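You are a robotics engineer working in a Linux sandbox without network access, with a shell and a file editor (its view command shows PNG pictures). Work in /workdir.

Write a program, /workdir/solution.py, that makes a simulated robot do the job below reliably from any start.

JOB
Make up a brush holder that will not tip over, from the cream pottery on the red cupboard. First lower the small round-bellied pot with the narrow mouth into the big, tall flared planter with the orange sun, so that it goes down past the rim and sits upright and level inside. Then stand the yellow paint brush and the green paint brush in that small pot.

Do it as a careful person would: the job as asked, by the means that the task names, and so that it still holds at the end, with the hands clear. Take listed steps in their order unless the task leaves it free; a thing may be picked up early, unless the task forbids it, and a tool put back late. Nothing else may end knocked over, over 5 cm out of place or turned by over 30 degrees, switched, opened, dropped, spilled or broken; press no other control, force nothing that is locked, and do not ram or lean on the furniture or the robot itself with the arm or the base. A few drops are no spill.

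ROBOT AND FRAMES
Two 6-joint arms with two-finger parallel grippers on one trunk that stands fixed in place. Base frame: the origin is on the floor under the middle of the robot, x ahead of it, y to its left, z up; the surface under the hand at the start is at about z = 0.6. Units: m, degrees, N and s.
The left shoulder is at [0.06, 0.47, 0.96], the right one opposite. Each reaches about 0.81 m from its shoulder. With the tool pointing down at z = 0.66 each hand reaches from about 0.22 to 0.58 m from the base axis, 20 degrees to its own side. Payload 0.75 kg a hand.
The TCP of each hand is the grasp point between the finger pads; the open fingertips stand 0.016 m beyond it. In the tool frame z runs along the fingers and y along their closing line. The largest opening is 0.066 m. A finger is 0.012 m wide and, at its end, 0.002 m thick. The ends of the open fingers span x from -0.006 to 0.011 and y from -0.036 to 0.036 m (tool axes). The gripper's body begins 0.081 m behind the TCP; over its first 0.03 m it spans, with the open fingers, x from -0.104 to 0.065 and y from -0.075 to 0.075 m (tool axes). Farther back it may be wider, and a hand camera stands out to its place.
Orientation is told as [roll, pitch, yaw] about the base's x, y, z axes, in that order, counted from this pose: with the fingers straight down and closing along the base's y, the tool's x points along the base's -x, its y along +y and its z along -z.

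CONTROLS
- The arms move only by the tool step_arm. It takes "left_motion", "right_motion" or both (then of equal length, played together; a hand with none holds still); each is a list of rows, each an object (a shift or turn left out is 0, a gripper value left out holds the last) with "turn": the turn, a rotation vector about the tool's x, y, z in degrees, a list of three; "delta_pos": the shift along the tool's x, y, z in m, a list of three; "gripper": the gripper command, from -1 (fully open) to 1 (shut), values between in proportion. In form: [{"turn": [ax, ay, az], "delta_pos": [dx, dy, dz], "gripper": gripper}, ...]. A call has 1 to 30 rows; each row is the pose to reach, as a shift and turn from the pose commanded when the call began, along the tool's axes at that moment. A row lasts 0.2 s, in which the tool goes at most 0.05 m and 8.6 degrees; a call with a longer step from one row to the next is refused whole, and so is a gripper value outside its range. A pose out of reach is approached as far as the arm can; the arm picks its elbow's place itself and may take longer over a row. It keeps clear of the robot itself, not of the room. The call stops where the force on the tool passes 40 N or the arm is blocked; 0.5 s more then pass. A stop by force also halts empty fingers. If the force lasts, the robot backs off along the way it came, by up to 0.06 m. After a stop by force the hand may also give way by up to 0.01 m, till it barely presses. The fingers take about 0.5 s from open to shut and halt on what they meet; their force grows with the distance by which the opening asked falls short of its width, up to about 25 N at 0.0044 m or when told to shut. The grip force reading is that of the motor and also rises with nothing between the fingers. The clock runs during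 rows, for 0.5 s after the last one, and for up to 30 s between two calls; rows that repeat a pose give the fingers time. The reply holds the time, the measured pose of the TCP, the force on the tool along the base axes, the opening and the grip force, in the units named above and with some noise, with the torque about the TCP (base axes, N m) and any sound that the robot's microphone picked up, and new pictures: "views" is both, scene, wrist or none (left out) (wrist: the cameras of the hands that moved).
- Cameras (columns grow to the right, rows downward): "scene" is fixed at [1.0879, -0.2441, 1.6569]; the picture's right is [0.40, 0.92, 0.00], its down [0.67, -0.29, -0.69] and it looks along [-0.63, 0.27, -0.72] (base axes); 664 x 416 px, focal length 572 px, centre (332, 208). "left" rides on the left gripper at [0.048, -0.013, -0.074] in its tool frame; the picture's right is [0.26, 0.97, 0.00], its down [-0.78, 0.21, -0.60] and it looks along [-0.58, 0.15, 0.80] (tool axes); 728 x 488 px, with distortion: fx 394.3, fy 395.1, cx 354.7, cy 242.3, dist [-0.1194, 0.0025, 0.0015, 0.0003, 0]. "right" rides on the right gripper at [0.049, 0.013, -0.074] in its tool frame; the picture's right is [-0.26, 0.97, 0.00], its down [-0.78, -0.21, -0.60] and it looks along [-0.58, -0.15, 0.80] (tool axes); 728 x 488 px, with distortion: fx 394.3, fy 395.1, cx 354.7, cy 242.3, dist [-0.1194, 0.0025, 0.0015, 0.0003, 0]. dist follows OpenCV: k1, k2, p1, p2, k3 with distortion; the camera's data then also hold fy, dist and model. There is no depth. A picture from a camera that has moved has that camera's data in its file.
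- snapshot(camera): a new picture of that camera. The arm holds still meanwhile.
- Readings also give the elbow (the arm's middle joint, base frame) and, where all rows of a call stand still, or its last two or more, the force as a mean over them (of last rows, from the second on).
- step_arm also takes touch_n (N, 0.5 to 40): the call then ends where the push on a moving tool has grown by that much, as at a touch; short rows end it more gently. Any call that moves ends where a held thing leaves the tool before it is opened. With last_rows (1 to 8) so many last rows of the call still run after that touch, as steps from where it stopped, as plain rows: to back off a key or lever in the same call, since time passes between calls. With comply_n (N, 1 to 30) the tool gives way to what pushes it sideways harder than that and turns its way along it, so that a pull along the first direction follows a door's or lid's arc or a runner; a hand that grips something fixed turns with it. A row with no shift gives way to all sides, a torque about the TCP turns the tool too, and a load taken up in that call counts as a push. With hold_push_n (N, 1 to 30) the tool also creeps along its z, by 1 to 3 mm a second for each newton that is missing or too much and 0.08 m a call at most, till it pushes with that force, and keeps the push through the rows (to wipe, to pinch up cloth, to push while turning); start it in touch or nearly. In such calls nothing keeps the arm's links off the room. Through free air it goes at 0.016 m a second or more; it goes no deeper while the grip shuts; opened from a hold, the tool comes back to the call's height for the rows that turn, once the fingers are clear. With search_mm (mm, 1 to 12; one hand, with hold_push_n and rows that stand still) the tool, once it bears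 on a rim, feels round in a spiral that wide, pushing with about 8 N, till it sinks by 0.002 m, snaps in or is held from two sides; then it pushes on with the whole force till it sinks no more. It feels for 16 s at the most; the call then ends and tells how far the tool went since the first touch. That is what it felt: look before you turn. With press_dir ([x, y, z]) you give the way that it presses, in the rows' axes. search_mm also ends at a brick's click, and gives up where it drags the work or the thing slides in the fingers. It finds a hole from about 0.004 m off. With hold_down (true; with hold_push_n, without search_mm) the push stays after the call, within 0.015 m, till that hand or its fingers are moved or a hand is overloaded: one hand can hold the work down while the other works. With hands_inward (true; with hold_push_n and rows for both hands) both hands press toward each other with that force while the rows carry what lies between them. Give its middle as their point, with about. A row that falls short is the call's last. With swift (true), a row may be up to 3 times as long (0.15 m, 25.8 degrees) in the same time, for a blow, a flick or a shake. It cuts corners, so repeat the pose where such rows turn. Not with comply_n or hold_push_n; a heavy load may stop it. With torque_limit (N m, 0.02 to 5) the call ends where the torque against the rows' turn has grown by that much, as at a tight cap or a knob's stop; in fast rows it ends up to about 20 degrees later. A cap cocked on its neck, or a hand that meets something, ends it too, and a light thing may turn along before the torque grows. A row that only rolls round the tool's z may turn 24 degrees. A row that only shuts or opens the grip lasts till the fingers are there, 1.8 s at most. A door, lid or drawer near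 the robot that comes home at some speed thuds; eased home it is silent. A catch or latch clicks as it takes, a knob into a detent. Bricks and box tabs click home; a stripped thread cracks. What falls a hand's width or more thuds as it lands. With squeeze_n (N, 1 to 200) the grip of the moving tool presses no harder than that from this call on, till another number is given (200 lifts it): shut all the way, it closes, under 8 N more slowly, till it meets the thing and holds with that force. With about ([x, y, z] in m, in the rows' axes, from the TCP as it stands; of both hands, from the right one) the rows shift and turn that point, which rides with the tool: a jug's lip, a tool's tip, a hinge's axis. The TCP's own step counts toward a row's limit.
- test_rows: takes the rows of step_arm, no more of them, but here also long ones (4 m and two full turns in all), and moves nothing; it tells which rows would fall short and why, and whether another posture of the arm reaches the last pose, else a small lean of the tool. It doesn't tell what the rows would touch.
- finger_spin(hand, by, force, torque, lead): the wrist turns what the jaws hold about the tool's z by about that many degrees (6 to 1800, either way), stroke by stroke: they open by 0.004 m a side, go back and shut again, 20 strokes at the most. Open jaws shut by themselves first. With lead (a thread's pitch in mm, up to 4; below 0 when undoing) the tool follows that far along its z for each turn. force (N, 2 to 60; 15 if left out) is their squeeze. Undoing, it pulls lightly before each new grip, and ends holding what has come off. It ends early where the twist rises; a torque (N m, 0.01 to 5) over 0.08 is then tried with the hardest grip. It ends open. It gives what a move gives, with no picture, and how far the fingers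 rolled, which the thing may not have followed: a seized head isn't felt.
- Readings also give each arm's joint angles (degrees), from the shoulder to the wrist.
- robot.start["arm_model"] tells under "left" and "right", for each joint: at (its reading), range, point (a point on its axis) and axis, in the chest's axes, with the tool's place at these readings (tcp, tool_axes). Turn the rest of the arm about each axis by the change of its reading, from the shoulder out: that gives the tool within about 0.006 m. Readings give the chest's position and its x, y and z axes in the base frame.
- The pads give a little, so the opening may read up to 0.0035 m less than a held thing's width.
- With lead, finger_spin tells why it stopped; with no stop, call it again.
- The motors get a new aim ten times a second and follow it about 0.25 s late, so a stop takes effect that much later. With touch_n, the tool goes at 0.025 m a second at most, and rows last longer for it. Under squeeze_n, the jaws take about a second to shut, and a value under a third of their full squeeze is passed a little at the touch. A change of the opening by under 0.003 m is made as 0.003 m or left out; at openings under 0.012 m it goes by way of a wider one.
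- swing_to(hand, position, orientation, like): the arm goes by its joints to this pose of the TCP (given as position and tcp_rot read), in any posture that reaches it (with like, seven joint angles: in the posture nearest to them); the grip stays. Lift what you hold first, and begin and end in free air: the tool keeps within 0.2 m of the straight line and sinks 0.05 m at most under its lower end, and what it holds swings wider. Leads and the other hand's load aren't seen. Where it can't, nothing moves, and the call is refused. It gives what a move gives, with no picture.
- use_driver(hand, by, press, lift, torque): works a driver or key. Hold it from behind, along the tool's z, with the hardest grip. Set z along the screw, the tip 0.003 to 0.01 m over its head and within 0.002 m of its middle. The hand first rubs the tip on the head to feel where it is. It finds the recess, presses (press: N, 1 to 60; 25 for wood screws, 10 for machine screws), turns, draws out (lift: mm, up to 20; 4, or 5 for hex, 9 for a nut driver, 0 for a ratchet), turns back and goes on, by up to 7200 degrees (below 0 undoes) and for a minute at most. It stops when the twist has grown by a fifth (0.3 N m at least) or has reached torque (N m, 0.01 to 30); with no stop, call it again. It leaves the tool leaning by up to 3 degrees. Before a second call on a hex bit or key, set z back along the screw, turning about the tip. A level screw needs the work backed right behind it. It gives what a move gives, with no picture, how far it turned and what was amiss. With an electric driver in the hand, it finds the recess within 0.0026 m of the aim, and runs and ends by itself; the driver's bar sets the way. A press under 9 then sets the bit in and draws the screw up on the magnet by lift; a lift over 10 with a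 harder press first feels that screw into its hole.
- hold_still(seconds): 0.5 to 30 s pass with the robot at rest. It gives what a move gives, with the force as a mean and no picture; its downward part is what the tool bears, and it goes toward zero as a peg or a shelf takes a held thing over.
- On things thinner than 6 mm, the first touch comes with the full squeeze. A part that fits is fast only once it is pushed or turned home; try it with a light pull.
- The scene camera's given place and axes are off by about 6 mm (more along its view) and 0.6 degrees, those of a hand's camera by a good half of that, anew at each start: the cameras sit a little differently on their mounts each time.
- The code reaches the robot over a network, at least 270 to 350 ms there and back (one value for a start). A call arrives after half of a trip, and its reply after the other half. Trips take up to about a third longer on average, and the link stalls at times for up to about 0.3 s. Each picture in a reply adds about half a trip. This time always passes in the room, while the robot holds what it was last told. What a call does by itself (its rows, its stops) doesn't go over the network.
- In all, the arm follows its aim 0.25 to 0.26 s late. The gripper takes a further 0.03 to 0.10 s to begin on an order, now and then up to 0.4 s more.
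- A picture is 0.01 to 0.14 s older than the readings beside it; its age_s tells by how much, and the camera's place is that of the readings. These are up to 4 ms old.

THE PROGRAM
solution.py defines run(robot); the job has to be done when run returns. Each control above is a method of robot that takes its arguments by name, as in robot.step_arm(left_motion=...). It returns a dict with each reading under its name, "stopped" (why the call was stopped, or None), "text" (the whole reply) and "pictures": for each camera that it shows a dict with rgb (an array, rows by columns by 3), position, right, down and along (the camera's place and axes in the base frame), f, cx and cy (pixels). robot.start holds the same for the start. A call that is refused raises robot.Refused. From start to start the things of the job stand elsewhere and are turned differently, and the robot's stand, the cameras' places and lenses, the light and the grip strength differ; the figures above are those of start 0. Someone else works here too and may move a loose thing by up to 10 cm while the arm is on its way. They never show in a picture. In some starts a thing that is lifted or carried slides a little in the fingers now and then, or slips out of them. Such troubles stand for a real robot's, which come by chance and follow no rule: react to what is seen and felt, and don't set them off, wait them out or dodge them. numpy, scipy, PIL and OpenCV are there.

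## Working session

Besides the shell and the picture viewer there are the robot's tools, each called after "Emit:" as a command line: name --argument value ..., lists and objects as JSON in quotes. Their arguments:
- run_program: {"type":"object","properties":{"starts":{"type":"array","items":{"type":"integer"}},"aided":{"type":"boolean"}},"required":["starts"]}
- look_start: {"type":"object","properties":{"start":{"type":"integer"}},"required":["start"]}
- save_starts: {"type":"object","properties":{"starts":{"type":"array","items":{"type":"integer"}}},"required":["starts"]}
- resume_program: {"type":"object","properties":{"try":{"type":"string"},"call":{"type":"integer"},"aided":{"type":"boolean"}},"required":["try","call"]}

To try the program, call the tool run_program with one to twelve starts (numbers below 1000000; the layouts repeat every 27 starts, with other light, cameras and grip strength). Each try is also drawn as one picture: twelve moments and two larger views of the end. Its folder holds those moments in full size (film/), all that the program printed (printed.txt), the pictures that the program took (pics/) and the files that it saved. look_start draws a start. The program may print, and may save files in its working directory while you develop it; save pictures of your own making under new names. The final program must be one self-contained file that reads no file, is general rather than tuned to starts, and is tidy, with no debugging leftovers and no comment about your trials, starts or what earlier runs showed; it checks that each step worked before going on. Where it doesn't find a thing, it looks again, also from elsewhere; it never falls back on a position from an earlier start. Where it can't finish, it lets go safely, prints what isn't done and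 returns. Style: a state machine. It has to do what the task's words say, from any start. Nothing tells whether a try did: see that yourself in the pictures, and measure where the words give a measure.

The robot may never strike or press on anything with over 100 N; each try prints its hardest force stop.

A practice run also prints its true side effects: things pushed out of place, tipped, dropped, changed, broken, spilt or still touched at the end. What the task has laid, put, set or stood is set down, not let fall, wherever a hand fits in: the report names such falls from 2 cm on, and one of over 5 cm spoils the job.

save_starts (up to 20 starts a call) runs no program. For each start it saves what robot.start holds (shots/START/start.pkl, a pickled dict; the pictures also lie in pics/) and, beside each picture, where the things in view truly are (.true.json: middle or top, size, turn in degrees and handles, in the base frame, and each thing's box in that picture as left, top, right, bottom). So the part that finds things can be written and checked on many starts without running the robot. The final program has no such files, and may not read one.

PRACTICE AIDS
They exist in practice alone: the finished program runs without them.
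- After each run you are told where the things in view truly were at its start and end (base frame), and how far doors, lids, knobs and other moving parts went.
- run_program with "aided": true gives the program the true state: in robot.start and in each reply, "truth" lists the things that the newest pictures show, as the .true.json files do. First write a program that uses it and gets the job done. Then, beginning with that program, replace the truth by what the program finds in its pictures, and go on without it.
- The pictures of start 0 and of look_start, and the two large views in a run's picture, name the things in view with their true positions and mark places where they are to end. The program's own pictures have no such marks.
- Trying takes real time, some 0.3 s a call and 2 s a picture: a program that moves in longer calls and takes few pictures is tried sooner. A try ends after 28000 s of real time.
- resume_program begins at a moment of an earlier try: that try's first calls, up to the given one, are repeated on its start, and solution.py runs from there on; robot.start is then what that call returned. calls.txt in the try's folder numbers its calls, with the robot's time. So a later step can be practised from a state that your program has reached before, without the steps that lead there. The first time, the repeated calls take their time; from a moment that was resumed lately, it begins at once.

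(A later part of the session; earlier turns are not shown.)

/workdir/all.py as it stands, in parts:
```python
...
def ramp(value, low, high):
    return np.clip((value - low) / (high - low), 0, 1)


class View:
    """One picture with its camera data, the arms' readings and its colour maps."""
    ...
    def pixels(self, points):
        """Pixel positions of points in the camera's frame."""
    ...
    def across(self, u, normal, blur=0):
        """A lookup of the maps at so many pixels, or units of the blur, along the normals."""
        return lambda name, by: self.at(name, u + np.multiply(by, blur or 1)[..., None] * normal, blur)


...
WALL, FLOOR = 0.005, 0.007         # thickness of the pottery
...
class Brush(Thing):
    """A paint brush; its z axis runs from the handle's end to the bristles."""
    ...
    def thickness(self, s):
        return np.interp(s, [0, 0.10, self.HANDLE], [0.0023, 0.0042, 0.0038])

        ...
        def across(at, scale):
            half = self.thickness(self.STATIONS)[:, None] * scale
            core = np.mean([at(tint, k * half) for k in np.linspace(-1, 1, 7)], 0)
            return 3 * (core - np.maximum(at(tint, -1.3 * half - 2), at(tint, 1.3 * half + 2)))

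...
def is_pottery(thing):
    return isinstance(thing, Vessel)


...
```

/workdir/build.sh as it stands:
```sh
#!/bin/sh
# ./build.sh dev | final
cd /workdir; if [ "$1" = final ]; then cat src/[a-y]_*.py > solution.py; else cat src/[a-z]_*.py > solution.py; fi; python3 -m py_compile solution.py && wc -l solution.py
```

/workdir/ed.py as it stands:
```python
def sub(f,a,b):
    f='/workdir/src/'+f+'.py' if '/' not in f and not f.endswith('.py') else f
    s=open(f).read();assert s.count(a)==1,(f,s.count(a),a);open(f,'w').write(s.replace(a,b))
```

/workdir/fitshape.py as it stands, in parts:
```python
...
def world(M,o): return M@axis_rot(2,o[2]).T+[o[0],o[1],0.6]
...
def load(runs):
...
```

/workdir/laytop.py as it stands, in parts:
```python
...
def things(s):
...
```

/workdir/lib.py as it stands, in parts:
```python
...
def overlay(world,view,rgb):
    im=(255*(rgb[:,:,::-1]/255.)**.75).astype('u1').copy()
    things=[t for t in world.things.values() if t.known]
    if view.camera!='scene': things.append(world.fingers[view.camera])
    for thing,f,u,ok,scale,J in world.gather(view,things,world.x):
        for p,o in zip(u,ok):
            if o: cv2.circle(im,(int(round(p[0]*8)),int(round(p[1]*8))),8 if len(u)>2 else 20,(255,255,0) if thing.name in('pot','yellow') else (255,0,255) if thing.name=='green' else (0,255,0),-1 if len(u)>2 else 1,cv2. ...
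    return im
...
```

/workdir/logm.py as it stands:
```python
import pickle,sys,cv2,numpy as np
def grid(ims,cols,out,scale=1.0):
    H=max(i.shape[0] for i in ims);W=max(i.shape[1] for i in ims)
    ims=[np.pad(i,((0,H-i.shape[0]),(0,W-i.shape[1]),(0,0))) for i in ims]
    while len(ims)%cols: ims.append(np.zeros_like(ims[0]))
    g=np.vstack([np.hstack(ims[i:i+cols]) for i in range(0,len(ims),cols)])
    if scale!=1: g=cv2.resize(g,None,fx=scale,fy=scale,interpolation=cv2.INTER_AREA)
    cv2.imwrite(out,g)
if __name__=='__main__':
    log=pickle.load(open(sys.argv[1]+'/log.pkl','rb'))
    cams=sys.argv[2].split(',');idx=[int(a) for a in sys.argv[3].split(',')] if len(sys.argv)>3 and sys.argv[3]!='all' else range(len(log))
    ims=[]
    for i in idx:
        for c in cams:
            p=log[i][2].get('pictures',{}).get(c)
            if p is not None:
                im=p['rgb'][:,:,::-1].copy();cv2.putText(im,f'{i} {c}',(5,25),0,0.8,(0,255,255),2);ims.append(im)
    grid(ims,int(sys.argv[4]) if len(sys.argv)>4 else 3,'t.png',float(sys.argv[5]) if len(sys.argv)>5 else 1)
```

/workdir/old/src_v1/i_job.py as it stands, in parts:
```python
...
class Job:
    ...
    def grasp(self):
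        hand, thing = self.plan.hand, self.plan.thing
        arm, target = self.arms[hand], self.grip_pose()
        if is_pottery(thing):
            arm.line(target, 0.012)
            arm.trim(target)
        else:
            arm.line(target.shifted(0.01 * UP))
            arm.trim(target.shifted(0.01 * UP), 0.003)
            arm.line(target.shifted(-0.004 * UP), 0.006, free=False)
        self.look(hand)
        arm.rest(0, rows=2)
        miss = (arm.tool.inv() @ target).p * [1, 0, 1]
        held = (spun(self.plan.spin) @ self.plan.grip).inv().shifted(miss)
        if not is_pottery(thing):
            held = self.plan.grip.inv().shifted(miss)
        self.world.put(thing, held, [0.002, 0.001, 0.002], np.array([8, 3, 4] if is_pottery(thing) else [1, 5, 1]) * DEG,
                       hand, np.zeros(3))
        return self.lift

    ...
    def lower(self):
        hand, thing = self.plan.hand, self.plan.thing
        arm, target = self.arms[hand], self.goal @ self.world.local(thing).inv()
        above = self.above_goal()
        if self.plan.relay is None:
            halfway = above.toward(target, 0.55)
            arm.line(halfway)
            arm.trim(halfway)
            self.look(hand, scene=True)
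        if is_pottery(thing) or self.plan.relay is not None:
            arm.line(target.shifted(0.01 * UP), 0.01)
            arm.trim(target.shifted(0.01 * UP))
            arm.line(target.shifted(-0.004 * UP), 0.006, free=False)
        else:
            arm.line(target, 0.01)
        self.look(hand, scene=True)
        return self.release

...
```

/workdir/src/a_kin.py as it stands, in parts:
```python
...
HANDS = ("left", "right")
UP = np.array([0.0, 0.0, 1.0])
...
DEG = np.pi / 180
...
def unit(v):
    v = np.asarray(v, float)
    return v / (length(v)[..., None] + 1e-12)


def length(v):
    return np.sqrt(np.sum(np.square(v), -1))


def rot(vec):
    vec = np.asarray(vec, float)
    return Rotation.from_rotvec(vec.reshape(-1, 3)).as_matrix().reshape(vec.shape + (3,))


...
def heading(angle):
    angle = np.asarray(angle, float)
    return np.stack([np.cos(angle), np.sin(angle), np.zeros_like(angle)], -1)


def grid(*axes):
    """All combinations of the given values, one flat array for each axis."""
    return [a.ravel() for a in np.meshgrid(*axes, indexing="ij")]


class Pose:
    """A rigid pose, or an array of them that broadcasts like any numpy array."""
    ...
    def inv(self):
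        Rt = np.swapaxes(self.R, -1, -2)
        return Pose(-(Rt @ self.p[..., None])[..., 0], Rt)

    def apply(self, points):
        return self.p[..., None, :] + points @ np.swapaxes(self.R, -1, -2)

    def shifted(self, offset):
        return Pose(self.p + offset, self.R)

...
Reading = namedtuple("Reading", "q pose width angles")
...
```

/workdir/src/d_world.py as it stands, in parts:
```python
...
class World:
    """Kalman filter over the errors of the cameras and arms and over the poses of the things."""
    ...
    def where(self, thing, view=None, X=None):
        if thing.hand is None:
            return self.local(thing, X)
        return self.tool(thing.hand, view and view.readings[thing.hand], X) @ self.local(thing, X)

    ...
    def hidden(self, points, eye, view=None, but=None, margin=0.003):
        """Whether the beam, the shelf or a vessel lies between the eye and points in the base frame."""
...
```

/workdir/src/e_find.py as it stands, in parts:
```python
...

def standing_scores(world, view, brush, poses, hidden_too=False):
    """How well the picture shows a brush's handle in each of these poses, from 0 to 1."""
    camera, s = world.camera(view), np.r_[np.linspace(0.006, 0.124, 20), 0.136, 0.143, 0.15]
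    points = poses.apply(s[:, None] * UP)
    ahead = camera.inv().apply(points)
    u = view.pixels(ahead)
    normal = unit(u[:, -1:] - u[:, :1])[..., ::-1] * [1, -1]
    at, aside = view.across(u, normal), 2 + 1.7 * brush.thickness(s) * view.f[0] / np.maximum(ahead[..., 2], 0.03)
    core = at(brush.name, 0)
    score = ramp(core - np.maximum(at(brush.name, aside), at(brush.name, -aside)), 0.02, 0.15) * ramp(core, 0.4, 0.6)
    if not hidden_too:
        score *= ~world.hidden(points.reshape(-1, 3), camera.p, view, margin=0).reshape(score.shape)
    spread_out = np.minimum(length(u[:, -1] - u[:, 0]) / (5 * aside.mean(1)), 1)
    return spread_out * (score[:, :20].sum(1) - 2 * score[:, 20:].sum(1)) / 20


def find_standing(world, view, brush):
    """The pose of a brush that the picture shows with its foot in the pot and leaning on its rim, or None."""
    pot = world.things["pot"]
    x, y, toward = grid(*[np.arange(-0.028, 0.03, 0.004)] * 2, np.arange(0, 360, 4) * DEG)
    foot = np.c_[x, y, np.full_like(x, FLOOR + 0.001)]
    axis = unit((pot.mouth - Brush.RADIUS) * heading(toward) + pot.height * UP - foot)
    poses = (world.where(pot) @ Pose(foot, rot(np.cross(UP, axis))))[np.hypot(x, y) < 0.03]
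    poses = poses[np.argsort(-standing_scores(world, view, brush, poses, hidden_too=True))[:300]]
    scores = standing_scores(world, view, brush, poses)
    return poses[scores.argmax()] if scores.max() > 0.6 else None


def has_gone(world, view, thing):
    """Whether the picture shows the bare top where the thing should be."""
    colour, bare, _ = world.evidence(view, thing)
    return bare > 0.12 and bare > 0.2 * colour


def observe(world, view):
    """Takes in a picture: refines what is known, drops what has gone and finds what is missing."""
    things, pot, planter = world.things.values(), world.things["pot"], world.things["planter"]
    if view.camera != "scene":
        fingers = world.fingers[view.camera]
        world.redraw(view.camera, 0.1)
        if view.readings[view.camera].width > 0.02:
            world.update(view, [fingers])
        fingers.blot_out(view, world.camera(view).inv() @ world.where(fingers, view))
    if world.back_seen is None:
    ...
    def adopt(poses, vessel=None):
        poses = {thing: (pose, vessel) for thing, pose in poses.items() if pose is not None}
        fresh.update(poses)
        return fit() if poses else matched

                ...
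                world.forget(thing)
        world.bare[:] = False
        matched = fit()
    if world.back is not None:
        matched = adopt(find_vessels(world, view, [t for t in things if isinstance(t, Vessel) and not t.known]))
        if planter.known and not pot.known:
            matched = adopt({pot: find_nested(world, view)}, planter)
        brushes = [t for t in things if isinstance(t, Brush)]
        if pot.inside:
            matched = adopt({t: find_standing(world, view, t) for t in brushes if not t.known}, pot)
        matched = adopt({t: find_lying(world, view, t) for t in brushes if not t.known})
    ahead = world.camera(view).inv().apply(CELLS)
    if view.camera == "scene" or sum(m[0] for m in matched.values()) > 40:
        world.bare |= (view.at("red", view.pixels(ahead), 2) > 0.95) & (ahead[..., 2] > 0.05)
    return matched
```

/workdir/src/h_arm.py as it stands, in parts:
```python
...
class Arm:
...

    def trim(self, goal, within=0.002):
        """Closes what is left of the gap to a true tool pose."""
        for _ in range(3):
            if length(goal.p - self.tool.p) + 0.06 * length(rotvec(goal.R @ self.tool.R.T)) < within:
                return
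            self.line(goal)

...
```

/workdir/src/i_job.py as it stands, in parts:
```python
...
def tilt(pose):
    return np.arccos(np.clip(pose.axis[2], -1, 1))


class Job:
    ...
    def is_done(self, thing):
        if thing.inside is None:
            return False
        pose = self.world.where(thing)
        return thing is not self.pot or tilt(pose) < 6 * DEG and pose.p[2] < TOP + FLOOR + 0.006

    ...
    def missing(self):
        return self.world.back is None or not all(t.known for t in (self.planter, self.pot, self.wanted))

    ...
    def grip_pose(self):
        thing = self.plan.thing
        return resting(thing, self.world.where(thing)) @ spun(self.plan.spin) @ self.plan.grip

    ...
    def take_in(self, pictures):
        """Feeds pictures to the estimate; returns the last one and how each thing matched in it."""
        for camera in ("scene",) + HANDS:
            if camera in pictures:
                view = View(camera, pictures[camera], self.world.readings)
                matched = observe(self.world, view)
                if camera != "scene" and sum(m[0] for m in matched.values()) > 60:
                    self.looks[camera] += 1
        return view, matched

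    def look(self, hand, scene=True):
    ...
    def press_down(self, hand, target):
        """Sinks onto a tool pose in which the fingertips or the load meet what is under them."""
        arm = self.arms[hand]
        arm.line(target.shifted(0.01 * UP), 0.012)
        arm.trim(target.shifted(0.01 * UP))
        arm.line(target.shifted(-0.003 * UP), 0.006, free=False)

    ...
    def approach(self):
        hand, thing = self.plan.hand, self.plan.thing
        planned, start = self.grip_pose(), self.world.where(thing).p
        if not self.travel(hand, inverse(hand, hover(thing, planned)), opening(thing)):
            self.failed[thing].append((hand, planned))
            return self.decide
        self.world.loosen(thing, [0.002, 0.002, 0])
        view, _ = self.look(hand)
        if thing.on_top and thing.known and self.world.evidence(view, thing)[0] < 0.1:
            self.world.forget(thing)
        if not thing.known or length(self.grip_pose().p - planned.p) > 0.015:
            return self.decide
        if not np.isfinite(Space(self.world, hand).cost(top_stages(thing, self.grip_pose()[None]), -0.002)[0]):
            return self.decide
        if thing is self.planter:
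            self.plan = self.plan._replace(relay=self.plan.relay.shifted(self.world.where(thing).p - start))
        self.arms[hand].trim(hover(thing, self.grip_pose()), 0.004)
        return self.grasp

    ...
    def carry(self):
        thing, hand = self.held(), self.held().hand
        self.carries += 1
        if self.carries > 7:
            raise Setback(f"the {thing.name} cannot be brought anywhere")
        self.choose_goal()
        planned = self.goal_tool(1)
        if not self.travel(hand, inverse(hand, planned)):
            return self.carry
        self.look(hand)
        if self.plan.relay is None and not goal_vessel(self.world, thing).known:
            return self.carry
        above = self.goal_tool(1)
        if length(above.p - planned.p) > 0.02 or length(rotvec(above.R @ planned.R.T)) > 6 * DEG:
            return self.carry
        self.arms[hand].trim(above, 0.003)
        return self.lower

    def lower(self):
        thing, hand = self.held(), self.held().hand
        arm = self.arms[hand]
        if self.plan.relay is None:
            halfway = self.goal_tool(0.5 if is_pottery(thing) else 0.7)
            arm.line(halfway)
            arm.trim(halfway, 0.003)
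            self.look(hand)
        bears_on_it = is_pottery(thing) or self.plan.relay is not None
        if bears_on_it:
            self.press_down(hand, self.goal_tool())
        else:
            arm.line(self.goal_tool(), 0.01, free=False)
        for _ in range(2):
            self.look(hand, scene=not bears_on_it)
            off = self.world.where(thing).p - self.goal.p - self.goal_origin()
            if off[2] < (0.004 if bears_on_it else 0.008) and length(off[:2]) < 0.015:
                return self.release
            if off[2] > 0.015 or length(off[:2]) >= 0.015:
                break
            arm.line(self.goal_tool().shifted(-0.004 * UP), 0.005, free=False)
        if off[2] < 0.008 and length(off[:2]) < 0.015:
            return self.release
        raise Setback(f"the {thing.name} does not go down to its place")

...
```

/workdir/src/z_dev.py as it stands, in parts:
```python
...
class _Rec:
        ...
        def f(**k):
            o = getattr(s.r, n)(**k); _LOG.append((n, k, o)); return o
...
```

View /workdir/t.png

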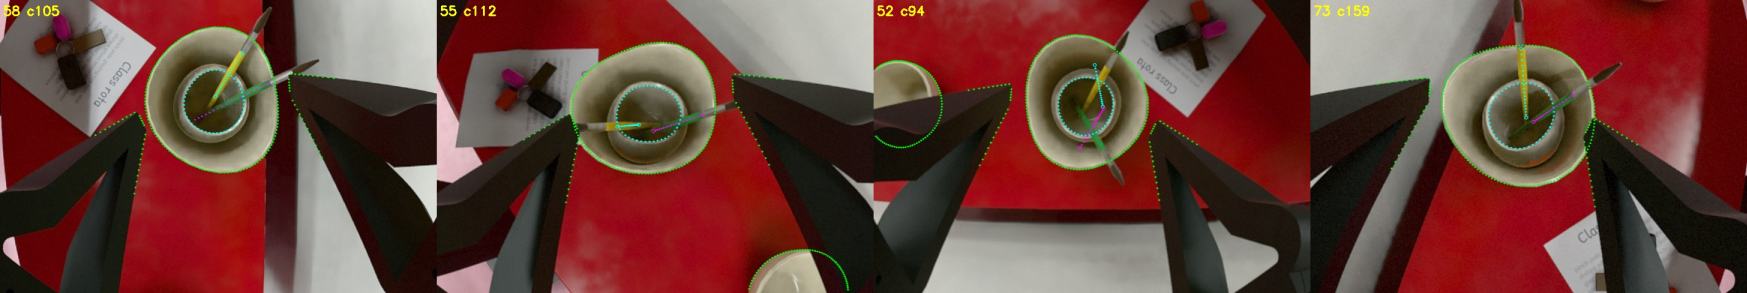

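```bash
cd /workdir && cat >> lib.py <<'E'
_RUNS={}
def load_run(r):
    if r not in _RUNS:
        d=glob.glob(f'/workdir/runs/{r}')[0];_RUNS.clear();_RUNS[r]=(pickle.load(open(d+'/log.pkl','rb')),pickle.load(open(d+'/states.pkl','rb')))
    return _RUNS[r]
def state(r,n):
    """world before observe n, its view, rgb"""
    L,S=load_run(r);s=S[n];w=World();w.x,w.P,w.back,w.bare=s['x'].copy(),s['P'].copy(),s['back'],s['bare'].copy()
    w.readings={h:Reading(q,Pose(p,R),wd,a) for h,(q,p,R,wd,a) in s['readings'].items()};w.mounts={h:Pose(*m) for h,m in s['mounts'].items()}
    for k,(p,R,h,i) in s['things'].items():t=w.things[k];t.pose,t.hand,t.inside=Pose(p,R),h,i and w.things[i]
    w.back_seen=()
    return (w,)+view_of(r,n,w)
def view_of(r,n,w):
    L,S=load_run(r);s=S[n];p=dict(L[s['call']][2]['pictures'][s['camera']]);p['rgb']=cv2.imdecode(p['rgb'],1)
    return View(s['camera'],p,{h:Reading(q,Pose(pp,R),wd,a) for h,(q,pp,R,wd,a) in s['readings'].items()}),p['rgb']
def show(w,t):
    if not t.known:return t.name[:3]+'?'
    P=w.where(t);c=P.p if is_pottery(t) else P.p+.09*P.axis
    return t.name[:3]+('*' if t.hand else '@' if t.inside else '')+str(np.round(1e3*c).astype(int).tolist()).replace(' ','')+'t%.0f'%np.degrees(tilt(P))+('' if is_pottery(t) else 'y%.0f'%np.degrees(np.arctan2(P.axis[1],P.axis[0])))
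def crop(w,v,im,thing,size=.11,px=300):
    c=w.camera(v).inv().apply(w.where(thing,v).p[None]+.09*UP);u=v.pixels(c)[0];k=px/(2*size*v.f[0]/c[0,2])
    return cv2.warpAffine(im,np.array([[k,0,px/2-k*u[0]],[0,k,px/2-k*u[1]]]),(px,px),flags=cv2.INTER_CUBIC)
E
python3 - <<'E'
from ed import sub
a=open('src/e_find.py').read()
i=a.index('def standing_scores(');j=a.index('def has_gone(')
a=a[:i]+'''def standing_scores(world, view, brush, poses, hidden_too=False):
    """How well the picture shows a brush's handle, and no more of it, in each of these poses: up to 1."""
    camera, s = world.camera(view), np.r_[np.linspace(0.006, 0.124, 20), -0.02, -0.012, -0.005, 0.135, 0.142, 0.149]
    points = poses.apply(s[:, None] * UP)
    ahead = camera.inv().apply(points)
    u = view.pixels(ahead)
    normal = unit(u[:, -1:] - u[:, :1])[..., ::-1] * [1, -1]
    at, aside = view.across(u, normal), 2 + 1.7 * brush.thickness(s) * view.f[0] / np.maximum(ahead[..., 2], 0.03)
    core = at(brush.name, 0)
    score = ramp(core - np.maximum(at(brush.name, aside), at(brush.name, -aside)), 0.015, 0.08) * ramp(core, 0.35, 0.5)
    if not hidden_too:
        score[:, :20] *= ~world.hidden(points[:, :20].reshape(-1, 3), camera.p, view, margin=0).reshape(-1, 20)
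    spread_out = np.minimum(length(u[:, -1] - u[:, 0]) / (6 * aside.mean(1)), 1)
    return spread_out * (score[:, :20].sum(1) - score[:, 20:23].sum(1) - 2 * score[:, 23:].sum(1)) / 20


def find_standing(world, views, brush):
    """The pose of a brush that pictures show with its foot in the pot and leaning on its rim, or None."""
    pot = world.things["pot"]
    x, y, toward = grid(*[np.arange(-0.032, 0.033, 0.004)] * 2, np.arange(0, 360, 4) * DEG)
    foot = np.c_[x, y, FLOOR + 0.001 + np.maximum(np.hypot(x, y) - 0.026, 0)]
    axis = unit((pot.mouth - Brush.RADIUS) * heading(toward) + pot.height * UP - foot)
    turn = unit(np.cross(UP, axis)) * np.arccos(axis[:, 2:])
    poses = (world.where(pot) @ Pose(foot, rot(turn)))[np.hypot(x, y) < 0.034]
    scores = sum(standing_scores(world, view, brush, poses, hidden_too=True) for view in views)
    poses = poses[np.argsort(-scores)[:200]]
    scores = np.array([standing_scores(world, view, brush, poses) for view in views])
    best = scores.sum(0).argmax()
    return poses[best] if scores[-1, best] > 0.55 or scores[:, best].sum() > 0.9 else None


'''+a[j:]
a=a.replace('''        if pot.inside:
            matched = adopt({t: find_standing(world, view, t)''','''        if pot.inside and view.camera != "scene":
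            matched = adopt({t: find_standing(world, [*beside, view], t)''')
a=a.replace('''def observe(world, view):
    """Takes in a picture: refines what is known, drops what has gone and finds what is missing."""''','''def observe(world, view, beside=()):
    """Takes in a picture: refines what is known, drops what has gone and finds what is missing.

    `beside` holds pictures of the same moment that have been taken in already.
    """''')
open('src/e_find.py','w').write(a)
sub('i_job','''        for camera in ("scene",) + HANDS:
            if camera in pictures:
                view = View(camera, pictures[camera], self.world.readings)
                matched = observe(self.world, view)
                if camera != "scene" and sum(m[0] for m in matched.values()) > 60:
                    self.looks[camera] += 1
        return view, matched
''','''        views = [View(name, pictures[name], self.world.readings) for name in ("scene",) + HANDS if name in pictures]
        for i, view in enumerate(views):
            matched = observe(self.world, view, views[:i])
            if view.camera != "scene" and sum(m[0] for m in matched.values()) > 60:
                self.looks[view.camera] += 1
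        return view, matched
''')
E
cat > t_stand.py <<'E'
from lib import *
ims=[]
for r in sys.argv[1].split(','):
    L,S=load_run(r)
    for n in range(len(S)-1):
        th=S[n]['things']
        if S[n]['camera']=='scene' and S[n+1]['call']==S[n]['call'] and 'pot' in th and th['pot'][3] and ('yellow' not in th or 'green' not in th) and 'inspect' in open(f'runs/{r}/trace.txt').read().split(f'  v{n} ')[0][-330:]:
            w,v,rgb=state(r,n);observe(w,v);v2,rgb2=view_of(r,n+1,w);t0=time.time();m=observe(w,v2,[v])
            print(r,n,*[show(w,w.things[k])+(' %.2f %.2f'%tuple(standing_scores(w,x,w.things[k],w.where(w.things[k])[None])[0] for x in(v,v2)) if w.things[k].inside else '') for k in('yellow','green')],show(w,w.things['pot']),'%.1fs'%(time.time()-t0))
            ims+=[crop(w,x,overlay(w,x,i),w.things['planter'],px=280) for x,i in((v,rgb),(v2,rgb2))]
montage(ims,6,'t.png',1)
E
python3 t_stand.py 009_start9,009_start0,009_start14,009_start8
```

```text
009_start9 29 yel@[496,-80,692]t30y61 0.32 0.94 gre[508,-397,604]t90y-101 pot@[481,-104,607]t2 0.7s
009_start9 57 yel@[497,-78,697]t23y64 0.25 0.97 gre@[513,-100,687]t42y24 0.53 0.83 pot@[481,-104,607]t2 0.8s
009_start0 31 yel@[326,164,692]t28y-128 0.75 0.85 gre[536,219,603]t90y-57 pot@[356,183,606]t3 0.6s
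009_start0 54 yel@[325,163,695]t27y-127 0.70 0.85 gre@[382,172,697]t22y-17 0.27 1.00 pot@[355,182,607]t4 0.9s
009_start14 31 yel@[358,200,701]t15y-122 0.76 0.80 gre[482,287,604]t90y119 pot@[388,213,606]t2 0.7s
009_start14 38 yel@[338,184,686]t38y-170 0.60 1.00 gre[483,287,604]t90y119 pot@[370,190,607]t5 1.0s
009_start14 51 yel@[334,184,690]t30y-165 0.65 1.00 gre@[379,217,694]t28y86 0.56 0.90 pot@[368,190,606]t4 0.9s
009_start8 44 yel@[545,30,701]t15y-92 0.45 0.94 gre[595,-201,604]t90y-60 pot@[537,61,606]t1 0.6s
009_start8 72 yel@[545,32,702]t12y-83 0.45 1.00 gre@[513,52,686]t36y-151 0.40 1.00 pot@[537,61,606]t2 0.8s
```

View /workdir/t.png

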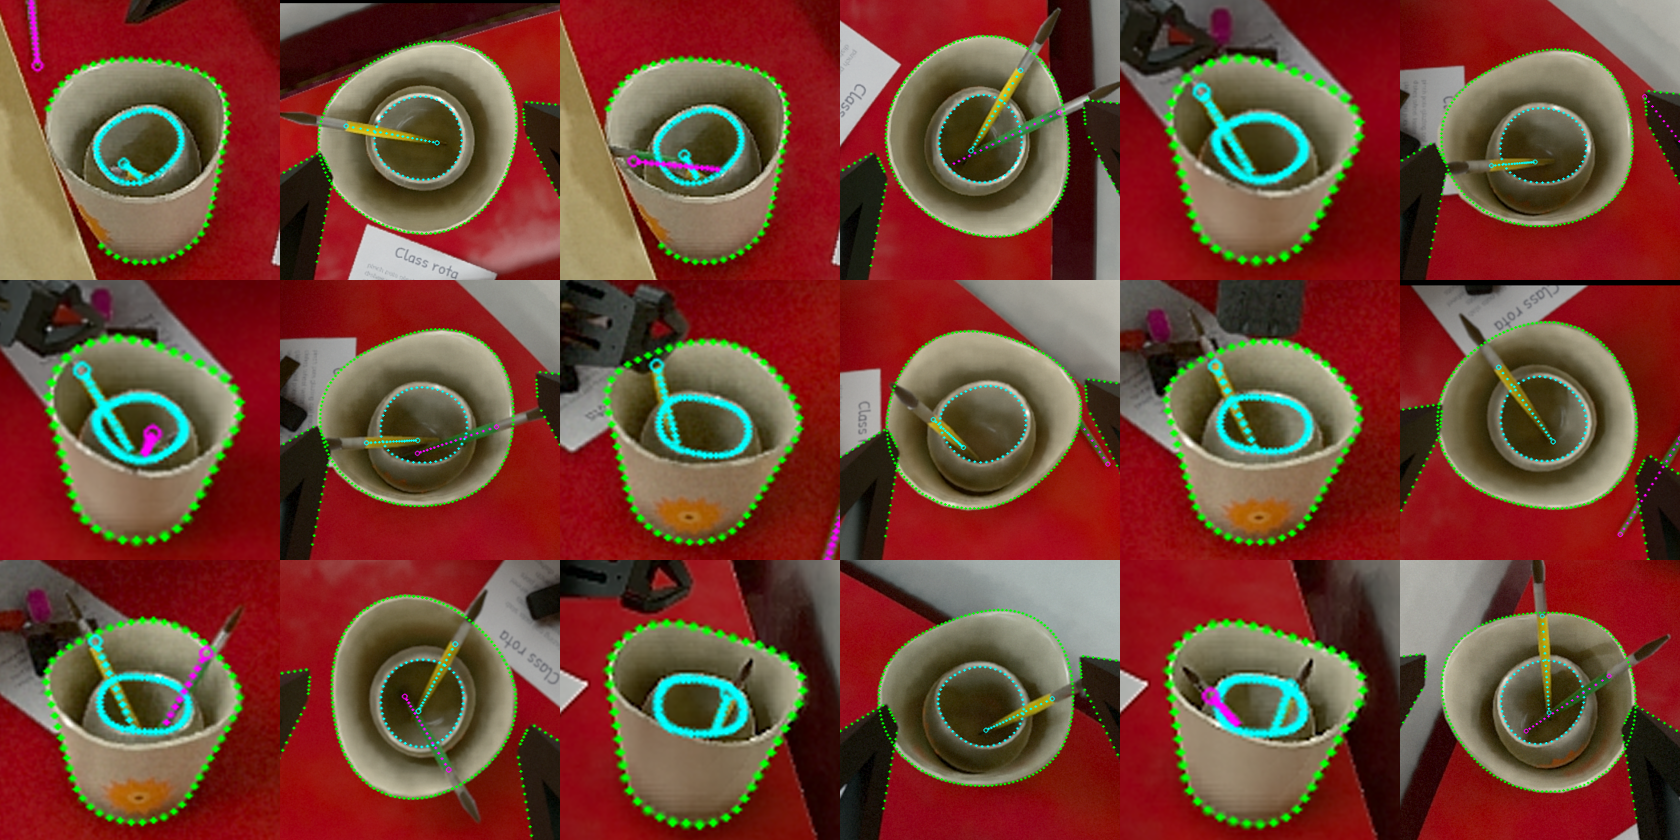

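```bash
cd /workdir && python3 - <<'E'
from ed import sub
a=open('src/e_find.py').read()
i=a.index('def standing_scores(');j=a.index('def find_standing(')
a=a[:i]+'''def standing_scores(world, view, brush, poses, hidden_too=False):
    """How well the picture shows a brush's handle and bristles, and no more of them, in each of these poses."""
    s = np.r_[np.linspace(0.006, 0.124, 20), -0.02, -0.012, -0.005, 0.135, 0.142, 0.149, 0.16, 0.166, 0.172, 0.186, 0.193]
    handle_weights, bristle_weights = np.repeat([1, -1, -2, 0], [20, 3, 3, 5]), np.repeat([0, 1.5, -2], [26, 3, 2])
    camera, points = world.camera(view), poses.apply(s[:, None] * UP)
    ahead = camera.inv().apply(points)
    u = view.pixels(ahead)
    normal = unit(u[:, 19:20] - u[:, :1])[..., ::-1] * [1, -1]
    at, aside = view.across(u, normal), 2 + 1.7 * brush.thickness(s) * view.f[0] / np.maximum(ahead[..., 2], 0.03)
    core = at(brush.name, 0)
    handle = ramp(core - np.maximum(at(brush.name, aside), at(brush.name, -aside)), 0.015, 0.08) * ramp(core, 0.35, 0.5)
    bristles = ramp(np.minimum(at("shade", aside), at("shade", -aside)) - at("shade", 0), 0.5, 1.5)
    if not hidden_too:
        handle[:, :20] *= ~world.hidden(points[:, :20].reshape(-1, 3), camera.p, view, margin=0).reshape(-1, 20)
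    spread_out = np.minimum(length(u[:, 19] - u[:, 0]) / (5 * aside[:, :20].mean(1)), 1)
    return spread_out * (handle @ handle_weights + bristles @ bristle_weights) / 22


'''+a[j:]
open('src/e_find.py','w').write(a)
sub('h_arm','def trim(self, goal, within=0.002):','def trim(self, goal, within=0.0035):')
sub('h_arm','''        for _ in range(3):
            if length(goal.p''','''        for _ in range(2):
            if length(goal.p''')
sub('i_job','self.arms[hand].trim(above, 0.003)','self.arms[hand].trim(above, 0.005)')
sub('i_job','arm.trim(halfway, 0.003)','arm.trim(halfway)')
sub('i_job','self.grip_pose()), 0.004)','self.grip_pose()), 0.005)')
sub('i_job','arm.trim(target.shifted(0.01 * UP))','arm.trim(target.shifted(0.01 * UP), 0.003)')
sub('i_job','tilt(pose) < 6 * DEG','tilt(pose) < 8 * DEG')
E
python3 t_stand.py 009_start9,009_start0,009_start14,009_start8; ./build.sh dev
```

```text
009_start9 29 yel@[497,-78,696]t24y61 0.26 1.06 gre[508,-397,604]t90y-101 pot@[481,-104,607]t2 0.8s
009_start9 57 yel@[497,-78,698]t22y64 0.23 0.91 gre@[513,-100,687]t42y24 0.49 0.89 pot@[481,-104,607]t2 1.0s
009_start0 31 yel@[326,164,692]t28y-129 0.68 0.74 gre[536,219,603]t90y-57 pot@[356,183,606]t3 0.7s
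009_start0 54 yel@[325,163,695]t27y-127 0.62 0.91 gre@[383,173,698]t20y-22 0.22 1.02 pot@[355,182,607]t4 1.1s
009_start14 31 yel@[358,201,701]t15y-124 0.62 0.61 gre[482,288,604]t90y119 pot@[388,213,606]t2 0.7s
009_start14 38 yel@[337,184,688]t35y-170 0.68 1.10 gre[483,287,604]t90y119 pot@[370,190,607]t5 1.1s
009_start14 51 yel@[334,184,690]t30y-165 0.59 1.11 gre@[379,217,693]t30y85 0.61 0.98 pot@[368,190,606]t4 1.1s
009_start8 44 yel@[544,31,700]t17y-81 0.42 0.76 gre[595,-201,604]t90y-60 pot@[538,61,606]t1 0.8s
009_start8 72 yel@[545,33,699]t17y-77 0.66 0.95 gre@[513,52,686]t36y-151 0.56 1.11 pot@[537,61,606]t2 1.1s
2094 solution.py
```

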